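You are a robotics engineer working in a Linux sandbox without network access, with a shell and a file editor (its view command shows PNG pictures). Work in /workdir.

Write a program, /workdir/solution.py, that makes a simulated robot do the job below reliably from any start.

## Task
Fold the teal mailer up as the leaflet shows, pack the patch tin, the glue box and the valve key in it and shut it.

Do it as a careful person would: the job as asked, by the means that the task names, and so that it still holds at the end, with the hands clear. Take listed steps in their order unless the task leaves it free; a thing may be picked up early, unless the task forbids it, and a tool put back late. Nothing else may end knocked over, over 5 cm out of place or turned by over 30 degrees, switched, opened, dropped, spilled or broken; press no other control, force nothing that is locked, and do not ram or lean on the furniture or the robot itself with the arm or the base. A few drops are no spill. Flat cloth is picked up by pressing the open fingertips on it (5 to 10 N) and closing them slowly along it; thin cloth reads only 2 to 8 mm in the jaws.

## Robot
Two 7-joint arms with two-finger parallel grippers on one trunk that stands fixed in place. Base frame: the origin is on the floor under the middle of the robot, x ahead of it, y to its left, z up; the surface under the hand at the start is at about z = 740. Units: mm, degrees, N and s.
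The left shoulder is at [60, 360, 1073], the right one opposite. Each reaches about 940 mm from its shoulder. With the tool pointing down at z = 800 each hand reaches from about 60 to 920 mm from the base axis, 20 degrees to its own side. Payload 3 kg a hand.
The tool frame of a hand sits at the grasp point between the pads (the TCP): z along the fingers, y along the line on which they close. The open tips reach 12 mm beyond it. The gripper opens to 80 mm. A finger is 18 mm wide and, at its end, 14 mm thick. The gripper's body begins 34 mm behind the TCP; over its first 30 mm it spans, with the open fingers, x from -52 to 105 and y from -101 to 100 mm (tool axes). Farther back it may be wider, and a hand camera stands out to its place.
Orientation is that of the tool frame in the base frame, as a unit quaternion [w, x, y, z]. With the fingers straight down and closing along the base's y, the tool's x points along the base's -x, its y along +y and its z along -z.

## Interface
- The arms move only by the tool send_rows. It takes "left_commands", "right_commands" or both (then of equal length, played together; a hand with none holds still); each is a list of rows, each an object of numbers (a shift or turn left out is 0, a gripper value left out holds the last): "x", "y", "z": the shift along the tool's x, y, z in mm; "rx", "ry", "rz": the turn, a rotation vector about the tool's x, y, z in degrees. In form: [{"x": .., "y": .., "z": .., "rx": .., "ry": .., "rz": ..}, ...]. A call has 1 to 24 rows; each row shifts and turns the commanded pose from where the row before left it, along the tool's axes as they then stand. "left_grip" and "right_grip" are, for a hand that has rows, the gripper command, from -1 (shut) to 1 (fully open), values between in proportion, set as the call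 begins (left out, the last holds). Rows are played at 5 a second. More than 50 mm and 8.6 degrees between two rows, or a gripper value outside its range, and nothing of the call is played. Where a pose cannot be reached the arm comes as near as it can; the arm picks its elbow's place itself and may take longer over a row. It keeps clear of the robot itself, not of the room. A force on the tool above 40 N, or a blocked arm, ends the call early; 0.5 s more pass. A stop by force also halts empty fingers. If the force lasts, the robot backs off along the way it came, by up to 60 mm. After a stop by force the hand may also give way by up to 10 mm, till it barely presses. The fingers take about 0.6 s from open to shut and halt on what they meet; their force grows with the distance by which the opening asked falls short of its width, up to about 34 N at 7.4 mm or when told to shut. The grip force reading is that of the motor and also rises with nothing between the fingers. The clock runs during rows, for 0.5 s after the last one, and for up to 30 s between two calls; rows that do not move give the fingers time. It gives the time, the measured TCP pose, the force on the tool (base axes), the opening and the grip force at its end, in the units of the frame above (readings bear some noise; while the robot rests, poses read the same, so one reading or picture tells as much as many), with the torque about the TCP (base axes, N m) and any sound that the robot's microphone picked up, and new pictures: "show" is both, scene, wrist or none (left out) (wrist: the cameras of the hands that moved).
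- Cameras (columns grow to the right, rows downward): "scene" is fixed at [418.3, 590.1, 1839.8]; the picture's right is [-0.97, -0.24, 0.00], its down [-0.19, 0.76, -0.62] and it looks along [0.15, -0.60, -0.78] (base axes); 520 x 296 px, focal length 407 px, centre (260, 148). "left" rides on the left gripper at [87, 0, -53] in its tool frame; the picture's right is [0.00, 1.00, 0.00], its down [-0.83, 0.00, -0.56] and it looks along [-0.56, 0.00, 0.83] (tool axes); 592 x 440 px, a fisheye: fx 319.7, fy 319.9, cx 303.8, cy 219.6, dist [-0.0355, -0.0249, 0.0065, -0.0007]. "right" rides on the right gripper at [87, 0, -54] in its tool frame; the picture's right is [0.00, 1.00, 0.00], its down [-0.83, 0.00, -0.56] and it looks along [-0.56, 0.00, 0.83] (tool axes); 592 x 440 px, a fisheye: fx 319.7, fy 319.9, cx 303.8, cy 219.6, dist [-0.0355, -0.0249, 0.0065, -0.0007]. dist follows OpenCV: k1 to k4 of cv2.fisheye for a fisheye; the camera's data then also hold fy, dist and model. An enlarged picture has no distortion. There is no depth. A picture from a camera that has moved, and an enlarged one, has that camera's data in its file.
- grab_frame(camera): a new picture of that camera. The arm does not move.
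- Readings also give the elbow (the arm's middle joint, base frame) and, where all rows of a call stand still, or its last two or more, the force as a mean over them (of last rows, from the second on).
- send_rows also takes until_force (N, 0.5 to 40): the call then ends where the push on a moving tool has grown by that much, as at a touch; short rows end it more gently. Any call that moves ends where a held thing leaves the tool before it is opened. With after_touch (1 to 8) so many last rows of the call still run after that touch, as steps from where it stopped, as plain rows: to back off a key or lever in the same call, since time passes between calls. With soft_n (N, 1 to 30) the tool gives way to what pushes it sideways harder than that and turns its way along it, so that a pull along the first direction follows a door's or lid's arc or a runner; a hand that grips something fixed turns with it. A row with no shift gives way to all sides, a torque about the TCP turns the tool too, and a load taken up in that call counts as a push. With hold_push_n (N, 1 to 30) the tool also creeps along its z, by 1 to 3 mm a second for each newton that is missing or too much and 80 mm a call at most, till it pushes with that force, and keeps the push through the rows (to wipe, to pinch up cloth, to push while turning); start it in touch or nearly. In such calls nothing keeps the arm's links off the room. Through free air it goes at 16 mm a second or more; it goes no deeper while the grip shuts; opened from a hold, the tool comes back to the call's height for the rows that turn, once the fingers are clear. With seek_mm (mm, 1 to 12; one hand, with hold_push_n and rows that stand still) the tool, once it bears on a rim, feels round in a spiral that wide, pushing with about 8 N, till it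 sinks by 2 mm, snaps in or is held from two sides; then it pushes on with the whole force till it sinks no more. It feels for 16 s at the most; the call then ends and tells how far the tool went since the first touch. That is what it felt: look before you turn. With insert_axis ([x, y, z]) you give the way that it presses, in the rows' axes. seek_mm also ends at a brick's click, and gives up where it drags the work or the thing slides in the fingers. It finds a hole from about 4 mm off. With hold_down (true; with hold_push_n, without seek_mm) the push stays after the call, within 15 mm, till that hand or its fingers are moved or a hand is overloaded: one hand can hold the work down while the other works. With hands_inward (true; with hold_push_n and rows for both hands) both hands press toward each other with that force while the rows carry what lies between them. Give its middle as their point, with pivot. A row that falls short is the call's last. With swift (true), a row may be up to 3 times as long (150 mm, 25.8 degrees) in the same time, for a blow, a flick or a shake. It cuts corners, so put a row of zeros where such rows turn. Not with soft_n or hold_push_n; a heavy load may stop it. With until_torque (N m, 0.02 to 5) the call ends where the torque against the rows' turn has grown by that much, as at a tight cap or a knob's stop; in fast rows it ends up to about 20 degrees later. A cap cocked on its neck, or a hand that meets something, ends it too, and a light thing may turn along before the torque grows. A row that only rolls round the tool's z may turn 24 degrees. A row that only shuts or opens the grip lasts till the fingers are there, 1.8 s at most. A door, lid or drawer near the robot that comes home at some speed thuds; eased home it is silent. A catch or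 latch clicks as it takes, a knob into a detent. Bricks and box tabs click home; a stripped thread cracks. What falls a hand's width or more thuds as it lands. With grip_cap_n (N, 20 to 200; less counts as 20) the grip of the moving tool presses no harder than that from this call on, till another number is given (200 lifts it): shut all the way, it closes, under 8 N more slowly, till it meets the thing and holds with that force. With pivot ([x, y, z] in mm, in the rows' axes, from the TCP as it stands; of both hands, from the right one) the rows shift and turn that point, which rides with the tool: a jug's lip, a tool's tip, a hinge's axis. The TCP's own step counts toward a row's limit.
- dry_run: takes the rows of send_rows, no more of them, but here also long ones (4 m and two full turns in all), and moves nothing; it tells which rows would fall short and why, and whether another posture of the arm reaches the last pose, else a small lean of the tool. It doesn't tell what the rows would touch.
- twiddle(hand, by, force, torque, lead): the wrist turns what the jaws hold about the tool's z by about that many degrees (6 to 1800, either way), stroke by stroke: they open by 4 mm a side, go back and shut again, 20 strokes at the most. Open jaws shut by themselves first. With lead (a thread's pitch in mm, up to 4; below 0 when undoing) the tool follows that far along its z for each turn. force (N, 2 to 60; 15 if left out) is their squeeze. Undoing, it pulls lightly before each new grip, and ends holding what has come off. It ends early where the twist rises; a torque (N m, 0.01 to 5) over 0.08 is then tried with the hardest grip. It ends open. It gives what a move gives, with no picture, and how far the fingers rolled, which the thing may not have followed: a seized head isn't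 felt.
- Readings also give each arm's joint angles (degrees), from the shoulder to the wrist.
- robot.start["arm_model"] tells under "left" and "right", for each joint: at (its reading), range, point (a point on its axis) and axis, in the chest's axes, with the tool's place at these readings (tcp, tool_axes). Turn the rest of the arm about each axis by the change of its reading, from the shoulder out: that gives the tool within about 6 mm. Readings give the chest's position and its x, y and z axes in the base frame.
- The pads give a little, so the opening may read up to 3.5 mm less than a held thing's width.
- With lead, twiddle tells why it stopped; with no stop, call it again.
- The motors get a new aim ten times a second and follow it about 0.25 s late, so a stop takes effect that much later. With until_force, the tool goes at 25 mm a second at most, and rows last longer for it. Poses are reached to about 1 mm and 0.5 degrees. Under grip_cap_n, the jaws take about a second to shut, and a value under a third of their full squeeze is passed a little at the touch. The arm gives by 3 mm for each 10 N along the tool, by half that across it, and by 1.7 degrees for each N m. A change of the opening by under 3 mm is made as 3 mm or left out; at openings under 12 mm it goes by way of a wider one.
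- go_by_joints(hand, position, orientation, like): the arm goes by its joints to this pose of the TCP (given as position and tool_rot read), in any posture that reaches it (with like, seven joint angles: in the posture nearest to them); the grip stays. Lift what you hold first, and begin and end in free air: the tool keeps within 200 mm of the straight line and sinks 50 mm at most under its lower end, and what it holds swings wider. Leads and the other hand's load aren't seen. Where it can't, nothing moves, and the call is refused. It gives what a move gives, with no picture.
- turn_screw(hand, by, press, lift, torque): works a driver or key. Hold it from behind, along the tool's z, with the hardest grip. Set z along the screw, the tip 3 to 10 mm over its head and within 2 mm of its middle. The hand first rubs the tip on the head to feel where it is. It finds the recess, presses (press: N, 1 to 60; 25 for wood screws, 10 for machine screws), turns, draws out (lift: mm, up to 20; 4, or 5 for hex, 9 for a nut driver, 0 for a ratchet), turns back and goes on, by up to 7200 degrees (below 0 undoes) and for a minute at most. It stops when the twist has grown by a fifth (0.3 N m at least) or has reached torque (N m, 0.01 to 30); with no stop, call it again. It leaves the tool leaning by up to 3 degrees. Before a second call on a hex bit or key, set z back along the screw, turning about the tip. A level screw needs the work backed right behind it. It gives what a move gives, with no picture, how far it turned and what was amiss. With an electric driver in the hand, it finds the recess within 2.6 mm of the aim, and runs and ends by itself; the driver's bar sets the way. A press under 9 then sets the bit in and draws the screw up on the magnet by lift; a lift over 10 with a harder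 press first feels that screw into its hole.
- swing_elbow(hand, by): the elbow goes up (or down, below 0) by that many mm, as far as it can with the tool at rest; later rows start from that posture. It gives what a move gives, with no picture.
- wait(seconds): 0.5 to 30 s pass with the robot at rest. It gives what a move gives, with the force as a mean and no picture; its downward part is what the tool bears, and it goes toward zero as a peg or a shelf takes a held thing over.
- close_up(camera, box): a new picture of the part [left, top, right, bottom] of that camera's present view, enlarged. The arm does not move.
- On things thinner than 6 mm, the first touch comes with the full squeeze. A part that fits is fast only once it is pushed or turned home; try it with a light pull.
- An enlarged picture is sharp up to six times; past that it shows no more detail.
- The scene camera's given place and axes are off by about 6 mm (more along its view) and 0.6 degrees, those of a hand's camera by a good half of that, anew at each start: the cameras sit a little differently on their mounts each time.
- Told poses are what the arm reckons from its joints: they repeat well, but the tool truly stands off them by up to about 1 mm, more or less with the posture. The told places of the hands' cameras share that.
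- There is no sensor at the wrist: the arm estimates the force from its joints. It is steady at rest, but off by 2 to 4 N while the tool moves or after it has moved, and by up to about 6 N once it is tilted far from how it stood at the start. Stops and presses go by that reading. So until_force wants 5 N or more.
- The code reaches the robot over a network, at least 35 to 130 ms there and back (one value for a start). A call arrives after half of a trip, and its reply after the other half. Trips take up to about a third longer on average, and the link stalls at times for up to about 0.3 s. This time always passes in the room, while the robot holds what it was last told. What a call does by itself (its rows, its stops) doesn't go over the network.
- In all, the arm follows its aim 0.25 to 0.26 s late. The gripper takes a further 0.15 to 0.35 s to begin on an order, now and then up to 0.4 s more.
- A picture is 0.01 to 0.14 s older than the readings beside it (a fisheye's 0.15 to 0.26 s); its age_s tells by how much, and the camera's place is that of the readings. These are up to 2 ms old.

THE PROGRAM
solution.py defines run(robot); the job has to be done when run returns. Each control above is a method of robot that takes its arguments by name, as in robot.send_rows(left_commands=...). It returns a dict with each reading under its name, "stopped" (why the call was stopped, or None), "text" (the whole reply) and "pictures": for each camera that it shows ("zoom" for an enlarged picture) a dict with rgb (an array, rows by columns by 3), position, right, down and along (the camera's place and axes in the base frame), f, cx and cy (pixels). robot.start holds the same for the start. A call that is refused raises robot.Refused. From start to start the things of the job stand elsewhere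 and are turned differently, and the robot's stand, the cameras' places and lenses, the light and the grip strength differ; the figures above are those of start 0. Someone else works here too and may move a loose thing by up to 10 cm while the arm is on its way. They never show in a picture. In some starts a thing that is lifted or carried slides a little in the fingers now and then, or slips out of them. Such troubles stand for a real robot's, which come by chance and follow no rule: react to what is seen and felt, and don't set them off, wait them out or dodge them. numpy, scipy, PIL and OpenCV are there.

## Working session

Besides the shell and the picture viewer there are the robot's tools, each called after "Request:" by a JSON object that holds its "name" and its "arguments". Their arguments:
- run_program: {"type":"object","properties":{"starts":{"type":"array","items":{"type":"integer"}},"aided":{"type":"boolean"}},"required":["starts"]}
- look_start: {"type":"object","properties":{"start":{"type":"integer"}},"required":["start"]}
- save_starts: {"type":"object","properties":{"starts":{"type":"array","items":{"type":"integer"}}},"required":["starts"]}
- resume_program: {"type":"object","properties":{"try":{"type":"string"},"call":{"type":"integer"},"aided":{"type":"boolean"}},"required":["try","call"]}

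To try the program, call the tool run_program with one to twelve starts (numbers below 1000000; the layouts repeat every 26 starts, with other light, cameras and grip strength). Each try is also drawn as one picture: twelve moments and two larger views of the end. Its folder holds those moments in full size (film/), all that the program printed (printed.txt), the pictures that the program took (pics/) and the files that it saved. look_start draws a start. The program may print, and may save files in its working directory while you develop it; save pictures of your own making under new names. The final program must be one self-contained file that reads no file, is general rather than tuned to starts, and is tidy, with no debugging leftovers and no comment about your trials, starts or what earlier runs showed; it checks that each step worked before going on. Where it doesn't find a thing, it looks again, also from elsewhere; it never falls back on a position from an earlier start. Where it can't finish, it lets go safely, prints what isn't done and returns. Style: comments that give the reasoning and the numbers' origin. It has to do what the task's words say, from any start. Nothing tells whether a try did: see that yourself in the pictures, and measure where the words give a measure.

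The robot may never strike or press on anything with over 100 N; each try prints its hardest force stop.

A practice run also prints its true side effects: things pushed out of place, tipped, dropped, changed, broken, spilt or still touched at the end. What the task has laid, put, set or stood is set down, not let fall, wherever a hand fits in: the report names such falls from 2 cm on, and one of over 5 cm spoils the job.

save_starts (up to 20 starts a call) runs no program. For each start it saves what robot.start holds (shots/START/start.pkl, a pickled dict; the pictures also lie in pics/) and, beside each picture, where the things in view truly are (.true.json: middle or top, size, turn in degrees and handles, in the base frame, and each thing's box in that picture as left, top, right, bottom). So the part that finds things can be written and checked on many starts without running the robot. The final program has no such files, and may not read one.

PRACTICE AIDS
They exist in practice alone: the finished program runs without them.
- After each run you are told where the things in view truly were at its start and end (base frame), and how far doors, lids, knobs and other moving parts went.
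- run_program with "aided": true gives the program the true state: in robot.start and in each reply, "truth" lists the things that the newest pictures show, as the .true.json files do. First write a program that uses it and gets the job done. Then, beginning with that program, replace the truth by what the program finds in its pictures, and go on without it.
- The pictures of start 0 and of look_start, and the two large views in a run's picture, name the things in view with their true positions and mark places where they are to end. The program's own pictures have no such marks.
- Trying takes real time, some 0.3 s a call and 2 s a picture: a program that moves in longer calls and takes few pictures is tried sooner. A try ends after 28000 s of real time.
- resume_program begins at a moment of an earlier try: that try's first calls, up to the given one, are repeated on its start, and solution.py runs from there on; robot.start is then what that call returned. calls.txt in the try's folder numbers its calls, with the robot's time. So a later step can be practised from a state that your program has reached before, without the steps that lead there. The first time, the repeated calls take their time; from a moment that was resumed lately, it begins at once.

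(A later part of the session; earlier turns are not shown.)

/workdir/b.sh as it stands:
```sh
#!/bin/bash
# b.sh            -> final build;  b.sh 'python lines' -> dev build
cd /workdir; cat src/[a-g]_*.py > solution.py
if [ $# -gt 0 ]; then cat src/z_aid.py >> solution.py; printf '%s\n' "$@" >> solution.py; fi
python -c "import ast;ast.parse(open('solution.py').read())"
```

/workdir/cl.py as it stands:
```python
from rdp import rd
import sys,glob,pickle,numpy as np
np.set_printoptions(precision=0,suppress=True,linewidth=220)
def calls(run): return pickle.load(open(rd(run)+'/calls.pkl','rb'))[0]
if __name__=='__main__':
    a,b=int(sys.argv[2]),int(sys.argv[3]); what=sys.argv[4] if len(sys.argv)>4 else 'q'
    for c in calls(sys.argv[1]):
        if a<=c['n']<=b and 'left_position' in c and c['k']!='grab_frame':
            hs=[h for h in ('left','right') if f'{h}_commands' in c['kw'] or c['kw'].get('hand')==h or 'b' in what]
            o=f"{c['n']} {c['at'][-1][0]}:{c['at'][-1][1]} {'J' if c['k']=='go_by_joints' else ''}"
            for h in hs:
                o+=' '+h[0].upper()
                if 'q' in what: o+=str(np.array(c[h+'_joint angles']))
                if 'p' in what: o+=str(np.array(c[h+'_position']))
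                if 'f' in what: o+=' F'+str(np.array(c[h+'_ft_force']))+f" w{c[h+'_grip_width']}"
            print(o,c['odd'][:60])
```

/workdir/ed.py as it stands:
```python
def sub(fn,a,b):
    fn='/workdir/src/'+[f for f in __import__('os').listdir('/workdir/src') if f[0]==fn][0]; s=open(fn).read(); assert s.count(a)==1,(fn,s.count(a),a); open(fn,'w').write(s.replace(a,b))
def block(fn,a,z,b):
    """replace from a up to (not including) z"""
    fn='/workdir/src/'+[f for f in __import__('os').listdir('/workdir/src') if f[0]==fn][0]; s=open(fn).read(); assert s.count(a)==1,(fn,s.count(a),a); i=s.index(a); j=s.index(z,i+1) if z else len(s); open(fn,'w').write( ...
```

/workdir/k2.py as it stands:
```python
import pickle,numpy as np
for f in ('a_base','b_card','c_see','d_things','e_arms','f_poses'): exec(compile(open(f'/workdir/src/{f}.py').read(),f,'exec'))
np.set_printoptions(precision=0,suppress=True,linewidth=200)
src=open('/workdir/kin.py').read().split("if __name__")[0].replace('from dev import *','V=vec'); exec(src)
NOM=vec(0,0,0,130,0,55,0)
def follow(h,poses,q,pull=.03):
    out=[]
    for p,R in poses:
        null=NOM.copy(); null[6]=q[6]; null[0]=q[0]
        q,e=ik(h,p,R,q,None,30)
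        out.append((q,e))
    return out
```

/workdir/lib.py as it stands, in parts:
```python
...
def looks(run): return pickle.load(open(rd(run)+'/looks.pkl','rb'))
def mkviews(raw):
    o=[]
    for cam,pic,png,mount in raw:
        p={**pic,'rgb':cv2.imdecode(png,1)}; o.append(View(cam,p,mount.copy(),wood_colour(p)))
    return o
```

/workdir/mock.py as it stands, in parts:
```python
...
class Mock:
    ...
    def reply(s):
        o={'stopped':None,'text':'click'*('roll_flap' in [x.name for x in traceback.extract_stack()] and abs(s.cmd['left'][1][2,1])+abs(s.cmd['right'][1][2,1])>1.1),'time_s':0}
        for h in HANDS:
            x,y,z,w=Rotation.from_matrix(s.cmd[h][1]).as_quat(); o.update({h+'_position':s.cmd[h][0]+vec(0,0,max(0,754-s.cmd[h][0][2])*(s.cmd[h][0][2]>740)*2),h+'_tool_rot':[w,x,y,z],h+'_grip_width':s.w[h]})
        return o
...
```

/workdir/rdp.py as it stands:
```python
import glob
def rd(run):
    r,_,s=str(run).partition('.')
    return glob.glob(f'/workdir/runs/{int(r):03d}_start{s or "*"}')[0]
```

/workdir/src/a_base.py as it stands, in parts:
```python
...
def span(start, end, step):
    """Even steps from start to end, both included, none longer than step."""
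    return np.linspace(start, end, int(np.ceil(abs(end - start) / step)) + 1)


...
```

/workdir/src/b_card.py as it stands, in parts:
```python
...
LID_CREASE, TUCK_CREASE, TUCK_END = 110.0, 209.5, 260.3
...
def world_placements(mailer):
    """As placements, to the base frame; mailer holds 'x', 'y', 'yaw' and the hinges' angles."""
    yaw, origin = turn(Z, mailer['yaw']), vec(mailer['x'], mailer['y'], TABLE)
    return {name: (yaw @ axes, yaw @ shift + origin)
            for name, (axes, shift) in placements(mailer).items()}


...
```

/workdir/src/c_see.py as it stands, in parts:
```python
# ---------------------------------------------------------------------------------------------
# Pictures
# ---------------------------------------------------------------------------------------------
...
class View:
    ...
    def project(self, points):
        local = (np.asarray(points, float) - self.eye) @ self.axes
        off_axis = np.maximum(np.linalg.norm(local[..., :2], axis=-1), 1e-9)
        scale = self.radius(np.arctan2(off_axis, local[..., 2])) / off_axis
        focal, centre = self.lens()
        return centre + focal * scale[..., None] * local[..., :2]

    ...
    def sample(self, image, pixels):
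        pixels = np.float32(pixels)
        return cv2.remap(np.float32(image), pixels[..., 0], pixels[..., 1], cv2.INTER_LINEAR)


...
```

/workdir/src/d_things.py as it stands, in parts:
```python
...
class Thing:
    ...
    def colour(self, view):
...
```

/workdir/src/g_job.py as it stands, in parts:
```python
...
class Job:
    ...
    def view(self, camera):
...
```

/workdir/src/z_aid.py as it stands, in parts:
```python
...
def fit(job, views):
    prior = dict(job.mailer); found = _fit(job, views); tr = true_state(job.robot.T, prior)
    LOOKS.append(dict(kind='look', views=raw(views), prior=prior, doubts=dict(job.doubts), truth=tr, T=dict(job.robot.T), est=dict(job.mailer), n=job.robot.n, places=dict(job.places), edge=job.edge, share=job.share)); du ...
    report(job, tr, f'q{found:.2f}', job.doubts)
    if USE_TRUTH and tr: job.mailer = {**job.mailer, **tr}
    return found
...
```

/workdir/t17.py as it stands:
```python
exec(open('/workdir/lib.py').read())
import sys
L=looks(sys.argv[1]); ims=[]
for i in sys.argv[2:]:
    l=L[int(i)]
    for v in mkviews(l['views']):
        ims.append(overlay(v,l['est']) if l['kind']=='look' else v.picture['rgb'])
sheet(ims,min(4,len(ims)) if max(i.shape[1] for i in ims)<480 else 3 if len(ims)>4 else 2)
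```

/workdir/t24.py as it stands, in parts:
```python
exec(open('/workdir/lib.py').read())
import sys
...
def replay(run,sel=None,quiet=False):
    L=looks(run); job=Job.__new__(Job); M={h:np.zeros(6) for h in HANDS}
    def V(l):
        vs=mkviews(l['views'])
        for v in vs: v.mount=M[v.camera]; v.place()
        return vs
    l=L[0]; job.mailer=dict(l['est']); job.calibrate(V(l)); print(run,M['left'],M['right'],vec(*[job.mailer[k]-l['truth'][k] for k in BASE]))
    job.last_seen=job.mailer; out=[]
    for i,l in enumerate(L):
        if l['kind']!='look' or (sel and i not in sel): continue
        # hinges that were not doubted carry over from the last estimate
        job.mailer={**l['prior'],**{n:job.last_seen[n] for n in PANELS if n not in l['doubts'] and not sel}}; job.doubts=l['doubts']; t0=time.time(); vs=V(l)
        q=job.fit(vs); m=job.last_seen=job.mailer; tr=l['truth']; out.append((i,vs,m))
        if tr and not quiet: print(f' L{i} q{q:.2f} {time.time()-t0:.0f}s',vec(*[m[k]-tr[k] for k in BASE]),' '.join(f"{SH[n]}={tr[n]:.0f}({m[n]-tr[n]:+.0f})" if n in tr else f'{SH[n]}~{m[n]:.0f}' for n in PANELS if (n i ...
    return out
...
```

```bash
cd /workdir && sed -i "s/'click'\*('roll_flap'/'click'*bool('roll_flap'/" mock.py; python mock.py 510,10,7 350,-6,-7 2>&1 | grep -v 'j6~0$\|fold_ears' | cut -c1-160; ./b.sh 'USE_TRUTH=False'
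```

```text
edge 510,10,7
Traceback (most recent call last):
  File "/workdir/mock.py", line 59, in <module>
    print('edge',e); e=[int(x) for x in e.split(',')]; PERT=e[1:]; mock(e[0])
                                                                   ~~~~^^^^^^
  File "/workdir/mock.py", line 56, in mock
    job.do()
    ~~~~~~^^
  File "g_job", line 613, in do
  File "g_job", line 166, in ensure
Trouble: could not fold the left wall
```

```bash
cd /workdir && sed -i "s/\[2,1\])>1.1)/[2,1])>.33)/" mock.py; python mock.py 510,10,7 350,-6,-7 2>&1 | grep -v 'j6~0$\|fold_ears' | cut -c1-160
```

```text
edge 510,10,7
  fold_tuck:412   clear (11, 'hand', 'hand')
edge 350,-6,-7
  fold_front_wall:248   right limit j7 2
  fold_front_wall:249   right limit j7 3
  fold_front_wall:250   right limit j7 4
  fold_tuck:412   clear (11, 'hand', 'hand')
```

Request:
{"name": "run_program", "arguments": {"starts": [15,4,7], "aided": true}}

```text
start 15: the program ran to its end; ended at 1039 s after 511 calls; force stops 0; side effects: none; picture: runs/065_start15/film.png
truly, at the start (base frame, mm): teal mailer middle [571.0, 50.0, 742.0], turned -90.0 degrees; patch tin middle [810.0, 338.0, 748.0], turned 35.0 degrees; teal mailer inside top [575.0, 50.0, 743.0], turned -90.0 degrees; glue box middle [575.0, -290.0, 748.0], turned 49.0 degrees; valve key middle [660.0, -222.0, 748.0], turned -101.0 degrees; teal mailer left inner wall middle [573.0, 232.0, 742.0], turned to -0.0 degrees (shut 90.0, open 0.0); teal mailer left wall top middle [573.0, 200.0, 742.0], turned to -0.0 degrees (shut 90.0, open 0.0); teal mailer left outer wall middle [572.0, 168.0, 742.0], turned to 0.0 degrees (shut 90.0, open 0.0); teal mailer left back ear middle [651.0, 157.0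, 741.0], turned to 0.0 degrees (shut 90.0, open 0.0); teal mailer right inner wall middle [570.0, -131.0, 742.0], turned to -0.0 degrees (shut 90.0, open 0.0); teal mailer left front ear middle [493.0, 159.0, 742.0], turned to 0.0 degrees (shut 90.0, open 0.0); teal mailer right wall top middle [570.0, -99.0, 742.0], turned to -0.0 degrees (shut 90.0, open 0.0); teal mailer left lid wing middle [732.0, 147.0, 741.0], turned to 0.0 degrees (shut 90.0, open 0.0); teal mailer right outer wall middle [570.0, -67.0, 742.0], turned to 0.0 degrees (shut 90.0, open 0.0); teal mailer right front ear middle [491.0, -56.0, 742.0], turned to 0.0 degrees (shut 90.0, open 0.0); teal mailer right back ear middle [649.0, -58.0, 741.0], turned to -0.0 degrees (shut 90.0, open 0.0)
truly, at the end (base frame, mm): teal mailer left wall top middle [565.0, 84.0, 800.0], turned to 78.5 degrees (shut 90.0, open 0.0); teal mailer right wall top middle [568.0, -86.0, 800.0], turned to 77.8 degrees (shut 90.0, open 0.0); teal mailer left outer wall middle [565.0, 87.0, 771.0], turned to 89.6 degrees (shut 90.0, open 0.0); teal mailer right outer wall middle [568.0, -89.0, 771.0], turned to 89.6 degrees (shut 90.0, open 0.0); teal mailer left inner wall middle [565.0, 80.0, 773.0], turned to 100.6 degrees (shut 90.0, open 0.0); teal mailer right inner wall middle [568.0, -82.0, 773.0], turned to 101.3 degrees (shut 90.0, open 0.0); teal mailer left lid wing middle [566.0, 72.0, 777.0], turned to 101.5 degrees (shut 90.0, open 0.0); teal mailer lid middle [567.0, -1.0, 797.0], turned to 91.3 degrees (shut 90.0, open 0.0); teal mailer front wall middle [514.0, -2.0, 770.0], turned to 89.1 degrees (shut 90.0, open 0.0); teal mailer tuck flap middle [517.0, -2.0, 769.0], turned to 88.2 degrees (shut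 90.0, open 0.0); teal mailer back wall middle [617.0, 0.0, 771.0], turned to 91.3 degrees (shut 90.0, open 0.0)
truly, parts that move: teal mailer left inner wall turns from 90 (shut) to 0 (open) degrees: -0 at the start, -0 to 111.1 on the way, 100.6 at the end; teal mailer left wall top turns from 90 (shut) to 0 (open) degrees: -0 at the start, -0.1 to 98.1 on the way, 78.5 at the end; teal mailer left outer wall turns from 90 (shut) to 0 (open) degrees: 0 at the start, 0 to 90.4 on the way, 89.6 at the end; teal mailer left back ear turns from 90 (shut) to 0 (open) degrees: 0 at the start, -5.7 to 90 on the way, 89.5 at the end; teal mailer right inner wall turns from 90 (shut) to 0 (open) degrees: -0 at the start, -0 to 110.7 on the way, 101.3 at the end; teal mailer left front ear turns from 90 (shut) to 0 (open) degrees: 0 at the start, -33.5 to 172 on the way, 89.5 at the end; teal mailer right wall top turns from 90 (shut) to 0 (open) degrees: -0 at the start, -0 to 99.3 on the way, 77.8 at the end; teal mailer left lid wing turns from 90 (shut) to 0 (open) degrees: 0 at the start, 0 to 170.5 on the way, 101.5 at the end
=13(-0) B~12
@ fold_front_wall  n128 235s
  L12 n152 q0.96 (538,2,4) err [ 0.1 -0.2 -0. ] F=88(-0) lfe=-16(+1) rfe=-16(+1)
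@ fold_back_wall  n152 296s
  L13 n181 q0.92 (536,2,5) err [ 0.  -0.2  0.3] tip=0(+0) lid=1(+1) B~67
@ slide  n181 367s
  L14 n197 q0.92 (573,1,1) err [-0.2  0.  -0. ] 
@ fold_ears right n197 396s
  L15 n233 q0.90 (572,2,1) err [-0.2 -0.1 -0.1] rfe=90(+1) rbe=73(+1)
@ fold_ears left n233 463s
  L16 n269 q0.85 (572,1,1) err [-0.1 -0.1 -0. ] lfe=90(+2) lbe=74(+1)
@ fold_side_wall left n269 531s
  L17 n288 q0.88 (569,1,1) err [ 0.3 -1.1  0.4] B=85(+1) lo~28
@ roll_flap left n288 573s
  ! 296 roll_flap:1386 heard: click
  L18 n309 q0.74 (573,1,1) err [-0.2 -0.3  0.1] lo=90(+2) B~87
@ fold_side_wall right n309 614s
  L19 n328 q0.63 (573,1,1) err [ 0.2  0.7 -0.1] B=89(-1) ro~29
@ roll_flap right n328 656s
  ! 336 roll_flap:1386 heard: click
  L20 n349 q0.74 (574,1,1) err [ 0.4 -0.4  0.2] ri=101(-5) ro~91 B~88
  L21 glue box None 
@ pack glue box n349 696s
@ take glue box n349 696s
  L22 glue box [ 575.3 -414.2  228.5] err [-0.7  0.8 -0.5]
  L23 held glue box slid [ 0.  0. -1.] (array([-0.4,  0.2, -1. ]), 2)
  L24 n372 q0.71 (575,1,1) err [ 0.6 -0.2  0.2] ri=101(-5)
  L25 glue box [579.7  37.2 182. ] err [ 0.7 -0.8  0. ]
  L26 valve key None 
@ pack valve key n372 735s
@ take valve key n372 735s
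  L27 valve key [ 769.7 -269.5   80. ] err [-0.3  1.5  1. ]
  L28 held valve key slid [-0.5 -1.  -2.5] (array([-1.6, -0.1,  0. ]), 0)
  L29 n395 q0.71 (575,1,1) err [ 0.1 -0.   0.2] ri=101(-5)
  L30 valve key [581.3 -42.1  -0.5] err [ 0.3 -0.1 -1.5]
  L31 patch tin None 
@ pack patch tin n395 774s
@ take patch tin n395 774s
  L32 patch tin [810.  337.5   0. ] err [ 0.  -0.5 -0. ]
  L33 held patch tin slid [-2.7 -0.4  0. ] (array([-1.4, -0.2, -1. ]), 0)
  L34 n418 q0.71 (575,1,1) err [ 0.2 -0.2  0.2] ri=101(-5)
  L35 patch tin [582.4  -5.8   0. ] err [ 0.4 -0.8 -0. ]
@ fold_tuck  n418 814s
  L36 n446 q0.70 (575,0,1) err [ 0.4 -0.3  0.1] tuck=72(+1) ri=101(-5)
@ fold_wing right n446 870s
  L37 n470 q0.70 (576,-1,1) err [-0.3 -0.2  0.2] rw=102(+1) ri=101(-5)
@ fold_wing left n470 935s
  L38 n494 q0.71 (575,-0,1) err [ 0.4 -0.2  0.4] lw=102(+1) rt=78(+5) ri=101(-5)
@ shut_lid  n494 1003s
  L39 n511 q0.45 (566,-1,1) err [-1.  -0.4  0.1] lid=91(-5) rt=78(+5) ri=101(-5) tuck~93
The mailer is folded, packed and shut.
END {'patch tin': ([573.0, -6.0, 751.0], 65.0, 0), 'glue box': ([569.0, 39.0, 751.0], 1.0, 0), 'valve key': ([571.0, -45.0, 751.0], -179.0, 0)}

start 4: the program ran to its end; ended at 1088 s after 549 calls; force stops 1, the hardest at 40 N; side effects: none; picture: runs/065_start4/film.png
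truly, at the start (base frame, mm): teal mailer middle [616.0, 50.0, 742.0], turned -63.0 degrees; patch tin middle [607.0, 324.0, 748.0], turned -101.0 degrees; teal mailer inside top [620.0, 52.0, 743.0], turned -63.0 degrees; glue box middle [755.0, -228.0, 748.0], turned 21.0 degrees; valve key middle [645.0, -298.0, 748.0], turned -39.0 degrees; teal mailer left wall top middle [549.0, 184.0, 742.0], turned to -0.0 degrees (shut 90.0, open 0.0); teal mailer left inner wall middle [535.0, 212.0, 742.0], turned to -0.0 degrees (shut 90.0, open 0.0); teal mailer left outer wall middle [564.0, 155.0, 742.0], turned to 0.0 degrees (shut 90.0, open 0.0); teal mailer left front ear middle [497.0, 111.0, 742.0], turned to 0.0 degrees (shut 90.0, open 0.0); teal mailer left back ear middle [639.0, 181.0, 741.0], turned to 0.0 degrees (shut 90.0, open 0.0); teal mailer front wall middle [544.0, 14.0, 742.0], turned to -0.0 degrees (shut 90.0, open 0.0); teal mailer back wall middle [688.0, 86.0, 741.0], turned to -0.0 degrees (shut 90.0, open 0.0); teal mailer left lid wing middle [715.0, 209.0, 741.0], turned to 0.0 degrees (shut 90.0, open 0.0); teal mailer lid middle [759.0, 121.0, 741.0], turned to 0.0 degrees (shut 90.0, open 0.0); teal mailer right front ear middle [593.0, -81.0, 742.0], turned to 0.0 degrees (shut 90.0, open 0.0); teal mailer right outer wall middle [669.0, -55.0, 742.0], turned to 0.0 degrees (shut 90.0, open 0.0)
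truly, at the end (base frame, mm): teal mailer right wall top middle [584.0, -86.0, 800.0], turned to 79.7 degrees (shut 90.0, open 0.0); teal mailer left wall top middle [584.0, 84.0, 800.0], turned to 79.1 degrees (shut 90.0, open 0.0); teal mailer right outer wall middle [584.0, -90.0, 771.0], turned to 89.6 degrees (shut 90.0, open 0.0); teal mailer left outer wall middle [584.0, 87.0, 771.0], turned to 89.6 degrees (shut 90.0, open 0.0); teal mailer right inner wall middle [584.0, -83.0, 773.0], turned to 99.5 degrees (shut 90.0, open 0.0); teal mailer left inner wall middle [584.0, 80.0, 773.0], turned to 100.1 degrees (shut 90.0, open 0.0); teal mailer left lid wing middle [585.0, 73.0, 776.0], turned to 98.0 degrees (shut 90.0, open 0.0); teal mailer lid middle [584.0, -1.0, 797.0], turned to 91.4 degrees (shut 90.0, open 0.0); teal mailer front wall middle [532.0, -1.0, 770.0], turned to 89.2 degrees (shut 90.0, open 0.0); teal mailer tuck flap middle [535.0, -1.0, 769.0], turned to 88.1 degrees (shut 90.0, open 0.0); teal mailer back wall middle [635.0, -1.0, 771.0], turned to 91.2 degrees (shut 90.0, open 0.0)
truly, parts that move: teal mailer left wall top turns from 90 (shut) to 0 (open) degrees: -0 at the start, -0.1 to 96.6 on the way, 79.1 at the end; teal mailer left inner wall turns from 90 (shut) to 0 (open) degrees: -0 at the start, -0 to 110.7 on the way, 100.1 at the end; teal mailer left outer wall turns from 90 (shut) to 0 (open) degrees: 0 at the start, 0 to 90.6 on the way, 89.6 at the end; teal mailer left front ear turns from 90 (shut) to 0 (open) degrees: 0 at the start, -51.5 to 172 on the way, 89.5 at the end; teal mailer left back ear turns from 90 (shut) to 0 (open) degrees: 0 at the start, -5.8 to 92.2 on the way, 89.5 at the end; teal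 mailer front wall turns from 90 (shut) to 0 (open) degrees: -0 at the start, -0 to 152.8 on the way, 89.2 at the end; teal mailer back wall turns from 90 (shut) to 0 (open) degrees: -0 at the start, -0 to 91.3 on the way, 91.2 at the end; teal mailer left lid wing turns from 90 (shut) to 0 (open) degrees: 0 at the start, 0 to 163.5 on the way, 98 at the end
  n147 266s
  L14 n171 q0.96 (587,2,6) err [0.5 0.6 0.1] F=90(+0) lfe=-26(+0) rfe=-26(+1)
@ fold_back_wall  n171 324s
  L15 n200 q0.96 (586,2,7) err [ 0.3  0.7 -0.1] tip=0(+0) lid=1(+1) B~67
@ slide  n200 392s
  ! 205 slide:1213 stopped in row 8 (left hand): passed its limit at 40 N
  L16 n216 q0.89 (582,-2,1) err [0.6 0.8 0. ] 
@ fold_ears right n216 420s
  L17 n252 q0.85 (581,-2,1) err [0.5 0.9 0.1] rfe=90(+1) rbe=73(+1)
@ fold_ears left n252 487s
  L18 n288 q0.77 (582,-2,1) err [ 0.8  0.8 -0.1] lfe=90(+2) lbe=73(+1)
@ fold_side_wall left n288 554s
  L19 n307 q0.87 (579,-3,1) err [ 1.   0.  -0.1] B=85(+1) lo~29
@ roll_flap left n307 596s
  ! 317 roll_flap:1386 heard: click
  L20 n330 q0.72 (581,-3,1) err [ 0.8  1.  -0. ] lo=90(+3) B~87
@ fold_side_wall right n330 637s
  L21 n349 q0.62 (581,-2,1) err [ 0.5  1.3 -0.2] B=89(-1) ro~29
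@ roll_flap right n349 678s
  ! 358 roll_flap:1386 heard: click
  L22 n371 q0.69 (582,-2,1) err [0.3 0.4 0. ]  ro~92 B~88
  L23 glue box None 
@ pack glue box n371 719s
@ take glue box n371 719s
  L24 glue box [ 771.4 -314.5  200. ] err [ 0.4  0.5 -1. ]
  L25 held glue box slid [1. 0. 0.] (array([-0.9, -0.2,  0. ]), 0)
  L26 n394 q0.69 (582,-2,1) err [0.1 0.8 0. ] 
  L27 glue box [586.3  35.2 180. ] err [ 0.3  0.2 -1. ]
  L28 valve key None 
@ pack valve key n394 757s
@ take valve key n394 757s
  L29 valve key [ 647.  -409.7  141. ] err [0.  0.3 0. ]
  L30 held valve key slid [ 2.5  0.  -2. ] (array([0. , 0.5, 1. ]), 0)
  L31 n417 q0.68 (582,-2,1) err [0.2 0.9 0. ] 
  L32 valve key [587.4 -45.2 179.5] err [ 1.4  0.8 -1.5]
  L33 patch tin None 
@ pack patch tin n417 795s
@ take patch tin n417 795s
  L34 patch tin [607.  395.5   0. ] err [ 0.   0.5 -0. ]
  L35 held patch tin slid [-3.8 -0.5  0. ] (array([ 0.5,  0.4, -1. ]), 0)
  L36 n440 q0.71 (582,-2,1) err [0.1 0.7 0. ] 
  L37 patch tin [592.8  -6.3   0. ] err [ 0.8 -0.3  0. ]
@ fold_tuck  n440 832s
  L38 n468 q0.68 (582,-2,1) err [0.2 0.6 0.1] tuck=70(+1)
@ fold_wing right n468 886s
  L39 n492 q0.67 (582,-2,1) err [0.5 0.5 0.2] rw=100(-1)
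@ fold_wing left n492 953s
  L40 n516 q0.70 (583,-1,1) err [ 0.1  0.6 -0.2] lw=98(+1)
@ shut_lid  n516 1020s
  L41 n533 q0.43 (572,-1,0) err [-0.1  0.4  0. ] lid=91(-6) tuck~62
@ shut_lid  n533 1053s
  L42 n549 q0.82 (584,-1,0) err [0.5 0.6 0. ] lid=91(+9) tuck~88
The mailer is folded, packed and shut.
END {'patch tin': ([593.0, -4.0, 751.0], -71.0, 0), 'glue box': ([587.0, 39.0, 751.0], 0.0, 0), 'valve key': ([591.0, -50.0, 751.0], 0.0, 0)}

start 7: the program ran to its end; ended at 1038 s after 558 calls; force stops 0; side effects: none; picture: runs/065_start7/film.png
truly, at the start (base frame, mm): teal mailer middle [580.0, -29.0, 742.0], turned -91.0 degrees; patch tin middle [483.0, 162.0, 748.0], turned 170.0 degrees; teal mailer inside top [584.0, -29.0, 743.0], turned -91.0 degrees; glue box middle [481.0, -317.0, 748.0], turned 36.0 degrees; valve key middle [596.0, -383.0, 748.0], turned -120.0 degrees; teal mailer left front ear middle [503.0, 80.0, 742.0], turned to 0.0 degrees (shut 90.0, open 0.0); teal mailer left outer wall middle [582.0, 88.0, 742.0], turned to 0.0 degrees (shut 90.0, open 0.0); teal mailer left wall top middle [583.0, 121.0, 742.0], turned to -0.0 degrees (shut 90.0, open 0.0); teal mailer left inner wall middle [584.0, 152.0, 742.0], turned to -0.0 degrees (shut 90.0, open 0.0); teal mailer front wall middle [500.0, -27.0, 742.0], turned to -0.0 degrees (shut 90.0, open 0.0); teal mailer left back ear middle [661.0, 77.0, 741.0], turned to 0.0 degrees (shut 90.0, open 0.0); teal mailer right inner wall middle [576.0, -210.0, 742.0], turned to -0.0 degrees (shut 90.0, open 0.0); teal mailer back wall middle [661.0, -31.0, 741.0], turned to -0.0 degrees (shut 90.0, open 0.0); teal mailer right wall top middle [577.0, -179.0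, 742.0], turned to -0.0 degrees (shut 90.0, open 0.0); teal mailer left lid wing middle [742.0, 66.0, 741.0], turned to 0.0 degrees (shut 90.0, open 0.0); teal mailer right outer wall middle [577.0, -147.0, 742.0], turned to 0.0 degrees (shut 90.0, open 0.0)
truly, at the end (base frame, mm): teal mailer middle [568.0, -12.0, 741.0], turned -87.0 degrees; teal mailer inside top [572.0, -12.0, 743.0], turned -87.0 degrees; glue box middle [571.0, 26.0, 751.0], turned 3.0 degrees; valve key middle [560.0, -114.0, 748.0], turned 177.0 degrees; teal mailer left lid wing middle [614.0, 89.0, 850.0], turned to 1.1 degrees (shut 90.0, open 0.0); teal mailer right lid wing middle [626.0, -107.0, 850.0], turned to 1.1 degrees (shut 90.0, open 0.0); teal mailer right wall top middle [573.0, -97.0, 799.0], turned to 93.9 degrees (shut 90.0, open 0.0); teal mailer left wall top middle [563.0, 73.0, 800.0], turned to 85.9 degrees (shut 90.0, open 0.0); teal mailer right outer wall middle [573.0, -100.0, 771.0], turned to 89.5 degrees (shut 90.0, open 0.0); teal mailer left outer wall middle [563.0, 77.0, 771.0], turned to 89.5 degrees (shut 90.0, open 0.0); teal mailer right inner wall middle [573.0, -93.0, 771.0], turned to 85.4 degrees (shut 90.0, open 0.0); teal mailer left inner wall middle [563.0, 69.0, 772.0], turned to 93.4 degrees (shut 90.0, open 0.0); teal mailer tuck flap middle [620.0, -9.0, 925.0], turned to -0.1 degrees (shut 90.0, open 0.0); teal mailer lid middle [620.0, -9.0, 849.0], turned to 0.6 degrees (shut 90.0, open 0.0); teal mailer front wall middle [516.0, -15.0, 770.0], turned to 89.4 degrees (shut 90.0, open 0.0); teal mailer back wall middle [620.0, -9.0, 771.0], turned to 89.4 degrees (shut 90.0, open 0.0)
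truly, parts that move: teal mailer left front ear turns from 90 (shut) to 0 (open) degrees: 0 at the start, -52.1 to 172 on the way, 89.4 at the end; teal mailer left outer wall turns from 90 (shut) to 0 (open) degrees: 0 at the start, 0 to 90.4 on the way, 89.5 at the end; teal mailer left wall top turns from 90 (shut) to 0 (open) degrees: -0 at the start, -0.1 to 95.6 on the way, 85.9 at the end; teal mailer left inner wall turns from 90 (shut) to 0 (open) degrees: -0 at the start, -0 to 110.4 on the way, 93.4 at the end; teal mailer front wall turns from 90 (shut) to 0 (open) degrees: -0 at the start, -0 to 152.9 on the way, 89.4 at the end; teal mailer left back ear turns from 90 (shut) to 0 (open) degrees: 0 at the start, -5.4 to 90 on the way, 89.4 at the end; teal mailer right inner wall turns from 90 (shut) to 0 (open) degrees: -0 at the start, -0 to 110.5 on the way, 85.4 at the end; teal mailer back wall turns from 90 (shut) to 0 (open) degrees: -0 at the start, -0 to 89.4 on the way, 89.4 at the end
as much as was asked; the commanded pose now lies on the row's line, as far along as the tool got
pack the valve key: the fingers met something on the way down
  L35 n450 q0.86 (568,-1,3) err [ 1.  -0.7  0. ] rt=90(-7)
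  L36 valve key [ 559.  -104.2    0.5] err [-0.  -0.2  0.5]
@ pack valve key n450 886s
@ take valve key n450 886s
  L37 valve key [ 559.  -104.5    0. ] err [ 0.  -0.5  0. ]
  L38 valve key [ 559.  -101.5   -5. ] err [ 0.   2.5 -5. ]
  ! 467 take:1501 stopped in row 4 (right hand): changed by as much as was asked; the commanded pose now lies on the row's line, as far along as the tool got
pack the valve key: the fingers met something on the way down
  L39 n477 q0.86 (568,-4,3) err [ 0.5 -0.7 -0.1] rt=91(-8)
  L40 valve key [ 558.4 -106.8   -1. ] err [-0.6 -1.8  2. ]
@ pack valve key n477 926s
@ take valve key n477 926s
  L41 valve key [ 560.5 -105.5    0. ] err [ 1.5 -0.5  3. ]
  L42 valve key [ 559.5 -104.5   -1.5] err [0.5 0.5 1.5]
  ! 494 take:1501 stopped in row 4 (right hand): changed by as much as was asked; the commanded pose now lies on the row's line, as far along as the tool got
pack the valve key: the fingers met something on the way down
  L43 n504 q0.88 (568,-6,3) err [ 0.6 -0.4  0.1] rt=91(-8)
  L44 valve key [ 559.9 -108.6   -2. ] err [ 0.9 -1.6  1. ]
@ pack valve key n504 963s
@ take valve key n504 963s
  L45 valve key [ 560. -108.   -4.] err [ 1. -1. -1.]
  L46 valve key [ 559.5 -107.    -3. ] err [0.5 0.  0. ]
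  ! 521 take:1501 stopped in row 4 (right hand): changed by as much as was asked; the commanded pose now lies on the row's line, as far along as the tool got
pack the valve key: the fingers met something on the way down
  L47 n531 q0.87 (568,-9,3) err [ 0.7 -0.3  0.1] rt=94(-11)
  L48 valve key [ 559.6 -111.3   -0.5] err [ 0.6 -1.3  2.5]
@ pack valve key n531 1000s
@ take valve key n531 1000s
  L49 valve key [ 560.  -111.     0.5] err [ 1.  -1.   3.5]
  L50 valve key [ 560. -110.   -2.] err [1. 0. 1.]
  ! 548 take:1501 stopped in row 4 (right hand): changed by as much as was asked; the commanded pose now lies on the row's line, as far along as the tool got
pack the valve key: the fingers met something on the way down
  L51 n558 q0.87 (568,-12,3) err [ 0.7 -0.4  0.3] rt=94(-11)
  L52 valve key [ 558.2 -114.4   -1.5] err [-1.8 -0.4  1.5]
Not done: could not pack the valve key
END {'patch tin': ([459.0, 390.0, 748.0], 170.0, 0), 'glue box': ([571.0, 26.0, 751.0], 3.0, 0), 'valve key': ([560.0, -114.0, 748.0], 177.0, 0)}
```

```bash
cd /workdir; sed -n '/pack valve key/,$p' runs/065_start7/printed.txt | head -24 | cut -c1-170; grep -n 'held\|!' runs/065_start7/printed.txt | head -12 | cut -c1-150; python t24.py 65.4 41 42;
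```

```text
@ pack valve key n405 814s
@ take valve key n405 814s
  L30 valve key [ 654.1 -425.3   60.5] err [ 0.1 -0.3  0.5]
  ! 414 pack:1576 stopped in row 18 (right hand): the held thing left the tool
pack the valve key: stopped in row 18 (right hand): the held thing left the tool; the commanded pose is now the measured one
  L31 n423 q0.85 (569,3,2) err [ 0.6 -0.6  0. ] 
  L32 valve key [ 559.3 -101.2    2. ] err [ 0.3  0.8 -1. ]
@ pack valve key n423 846s
@ take valve key n423 846s
  L33 valve key [ 559.  -101.5    1.5] err [-0.   0.5 -1.5]
  L34 valve key [558.9 -99.  175.5] err [-0.1  3.  -7.5]
  ! 440 take:1501 stopped in row 4 (right hand): changed by as much as was asked; the commanded pose now lies on the row's line, as far along as the tool got
pack the valve key: the fingers met something on the way down
  L35 n450 q0.86 (568,-1,3) err [ 1.  -0.7  0. ] rt=90(-7)
  L36 valve key [ 559.  -104.2    0.5] err [-0.  -0.2  0.5]
@ pack valve key n450 886s
@ take valve key n450 886s
  L37 valve key [ 559.  -104.5    0. ] err [ 0.  -0.5  0. ]
  L38 valve key [ 559.  -101.5   -5. ] err [ 0.   2.5 -5. ]
  ! 467 take:1501 stopped in row 4 (right hand): changed by as much as was asked; the commanded pose now lies on the row's line, as far along as the tool got
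pack the valve key: the fingers met something on the way down
  L39 n477 q0.86 (568,-4,3) err [ 0.5 -0.7 -0.1] rt=91(-8)
  L40 valve key [ 558.4 -106.8   -1. ] err [-0.6 -1.8  2. ]
@ pack valve key n477 926s
39:  ! 329 roll_flap:1386 heard: click
44:  ! 369 roll_flap:1386 heard: click
50:  L26 held glue box slid [0. 0. 1.] (array([ 0.2, -0.4,  0. ]), 0)
57:  ! 414 pack:1576 stopped in row 18 (right hand): the held thing left the tool
58:pack the valve key: stopped in row 18 (right hand): the held thing left the tool; the commanded pose is now the measured one
65:  ! 440 take:1501 stopped in row 4 (right hand): changed by as much as was asked; the commanded pose now lies on the row's line, as far along as th
73:  ! 467 take:1501 stopped in row 4 (right hand): changed by as much as was asked; the commanded pose now lies on the row's line, as far along as th
81:  ! 494 take:1501 stopped in row 4 (right hand): changed by as much as was asked; the commanded pose now lies on the row's line, as far along as th
89:  ! 521 take:1501 stopped in row 4 (right hand): changed by as much as was asked; the commanded pose now lies on the row's line, as far along as th
97:  ! 548 take:1501 stopped in row 4 (right hand): changed by as much as was asked; the commanded pose now lies on the row's line, as far along as th
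65.4 [-1.3  2.6 -0.3 -0.6  0.2 -0. ] [ 2.1 -0.6  1.4  0.1 -0.1 -0.1] [ 0.3  0.9 -0.1]Traceback (most recent call last):
  File "/workdir/t24.py", line 23, in <module>
    out=replay(sys.argv[1],[int(x) for x in sys.argv[2:]])
  File "/workdir/t24.py", line 19, in replay
    q=job.fit(vs); m=job.last_seen=job.mailer; tr=l['truth']; out.append((i,vs,m))
  File "g_job", line 131, in fit
AttributeError: 'Job' object has no attribute 'latched'
```

View /workdir/pics/m.png

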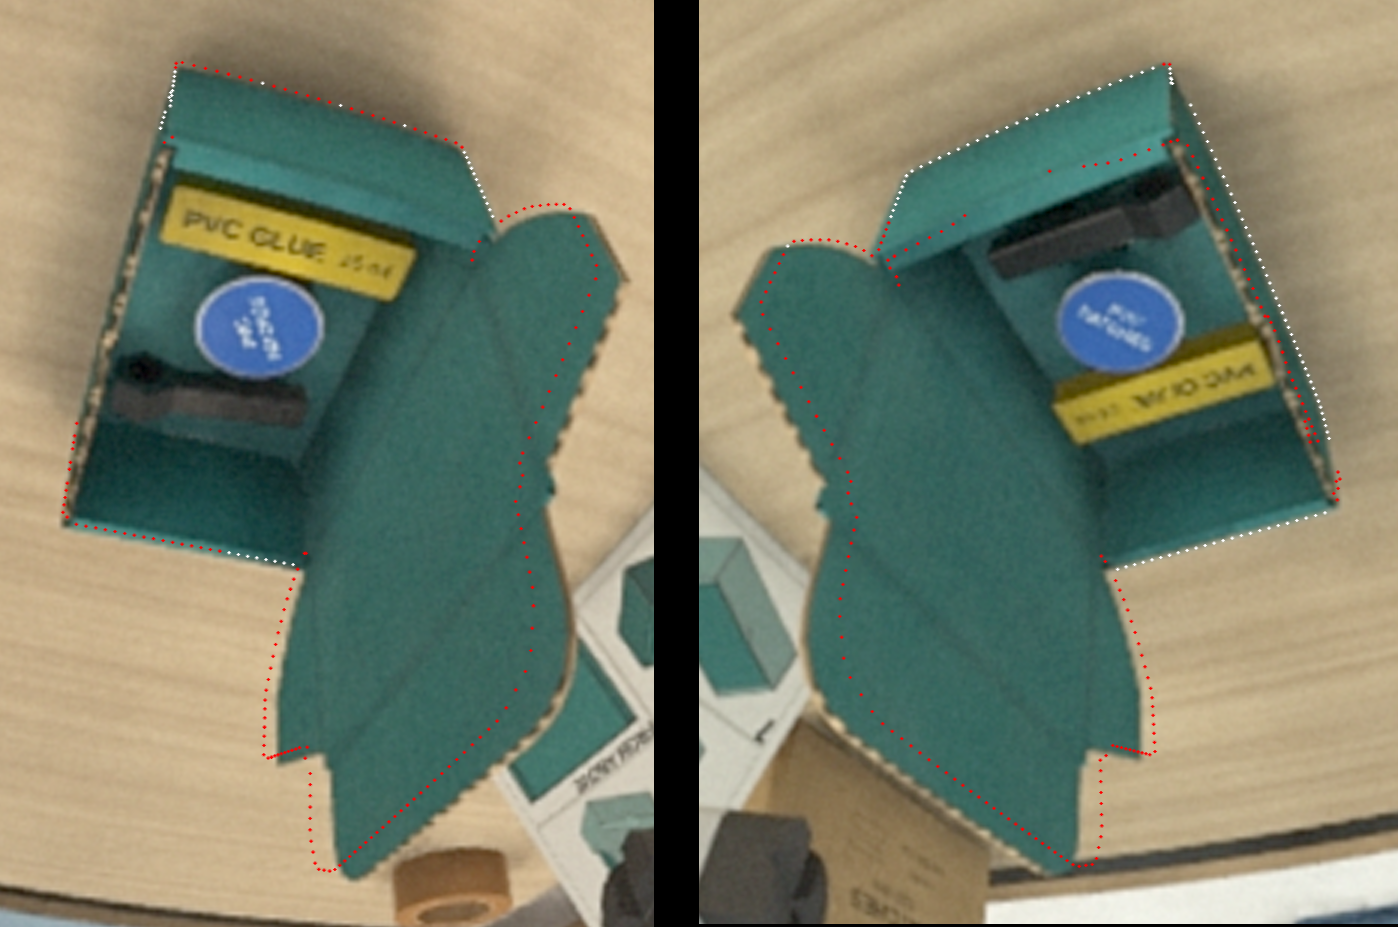

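```bash
cd /workdir && sed -i "s/job.doubts=l\['doubts'\]; t0/job.doubts=l['doubts']; job.latched=l.get('latched',{s for s in HANDS if l['est'][s+' inner wall']>80}); t0/" t24.py; sed -i "s/share=job.share)); dump()/share=job.share, latched=set(job.latched))); dump()/" src/z_aid.py; python cl.py 65.7 409 416 pf; python cl.py 64.1 392 398 pf; python t17.py 65.4 41 42
```

```text
409 take:1500  R[ 651. -430.  778.] F[1. 0. 1.] w38.5 
410 take:1501  R[ 651. -431.  758.] F[ 0. -0.  2.] w38.5 
411 take:1503  R[ 651. -431.  758.] F[ 0. -0.  2.] w13.5 
412 pack:1571  R[ 651. -431.  788.] F[-1.  2.  0.] w13.5 
413 pack:1572  R[ 651. -431.  834.] F[-0.  0.  0.] w13.5 
414 pack:1576  R[554. -54. 834.] F[-0.  1.  0.] w0.0 stopped in row 18 (right hand): the held thing left the tool
415 let_go:1184  R[554. -54. 834.] F[1. 1. 0.] w22.0 
416 let_go:1185  R[540. -54. 914.] F[ 1. -0.  2.] w22.0 
392 take:1480  R[ 443. -500.  778.] F[ 1. -2.  2.] w38.5 
393 take:1481  R[ 443. -500.  758.] F[ 1. -1.  0.] w38.5 
394 take:1483  R[ 443. -500.  758.] F[ 1. -1.  0.] w13.3 
395 pack:1551  R[ 442. -500.  788.] F[ 2. -0.  0.] w13.3 
396 pack:1552  R[ 442. -500.  834.] F[ 2. -2. -1.] w13.3 
397 pack:1556  R[ 558. -180.  834.] F[ 1. -0.  0.] w0.0 stopped in row 14 (right hand): the held thing left the tool
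398 let_go:1164  R[ 558. -180.  834.] F[ 2. -0.  0.] w21.8 
```

View /workdir/pics/m.png

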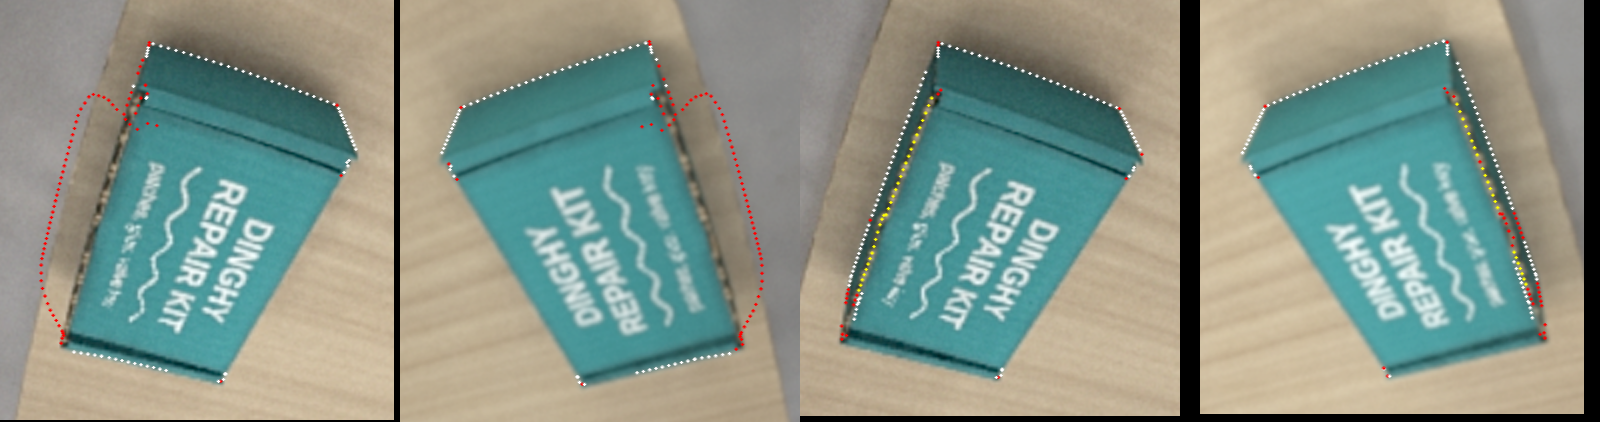

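```bash
cd /workdir && cat > e5.py <<'EOF'
from ed import *
sub('c',"""# ---------------------------------------------------------------------------------------------
# Maps of the table""",'''def lid_by_print(views, mailer):
    """The angle of a lid that is nearly shut, or None.

    Its edges are then teal on teal. But both cameras see its white print, and their pictures agree
    only on the lid's true plane."""
    face = np.stack(np.meshgrid(span(LID_CREASE + 10, TUCK_CREASE - 10, 1), span(-65, 65, 1), 0),
                    axis=-1)[:, :, 0]

    def agreement(lid):
        axes, origin = world_placements({**mailer, 'back wall': 91, 'lid': lid})['lid']
        laid = [view.sample(view.colour[..., 0], view.project(face @ axes.T + origin)) for view in views]
        detail = [cv2.GaussianBlur(image, (0, 0), 1.5) - cv2.GaussianBlur(image, (0, 0), 8)
                  for image in laid]
        return np.corrcoef(detail[0].ravel(), detail[1].ravel())[0, 1]

    lid = max(span(60, 96, 0.5), key=agreement)
    return lid if agreement(lid) > 0.5 else None


# ---------------------------------------------------------------------------------------------
# Maps of the table''')
EOF
python e5.py; cat > t25.py <<'EOF'
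exec(open('/workdir/lib.py').read().replace("if agreement(lid)","if agreement(lid)"))
import sys
src=open('/workdir/src/c_see.py').read().replace("return lid if agreement(lid) > 0.5 else None","return lid, [round(float(agreement(a)),2) for a in (lid,lid-2,lid-4,lid-8)]"); exec(src)
for r,idx in (('65.4',(40,41,42)),('65.15',(38,39)),('64.1',(44,))):
    L=looks(r)
    for i in idx: t0=time.time(); print(r,i,lid_by_print(mkviews(L[i]['views']),L[i]['est']),L[i]['truth']['lid'],round(time.time()-t0,1))
EOF
python t25.py
```

```text
65.4 40 (np.float64(78.5), [0.12, 0.06, 0.05, -0.01]) -1.3 0.3
65.4 41 (np.float64(92.5), [0.98, 0.87, 0.69, 0.58]) 91.3 0.3
65.4 42 (np.float64(92.5), [0.98, 0.86, 0.68, 0.59]) 91.4 0.3
65.15 38 (np.float64(82.0), [0.09, 0.05, 0.01, 0.05]) -1.1 0.2
65.15 39 (np.float64(93.0), [0.99, 0.86, 0.68, 0.58]) 91.3 0.2
64.1 44 (np.float64(92.0), [0.9, 0.78, 0.62, 0.57]) 91.3 0.2
```

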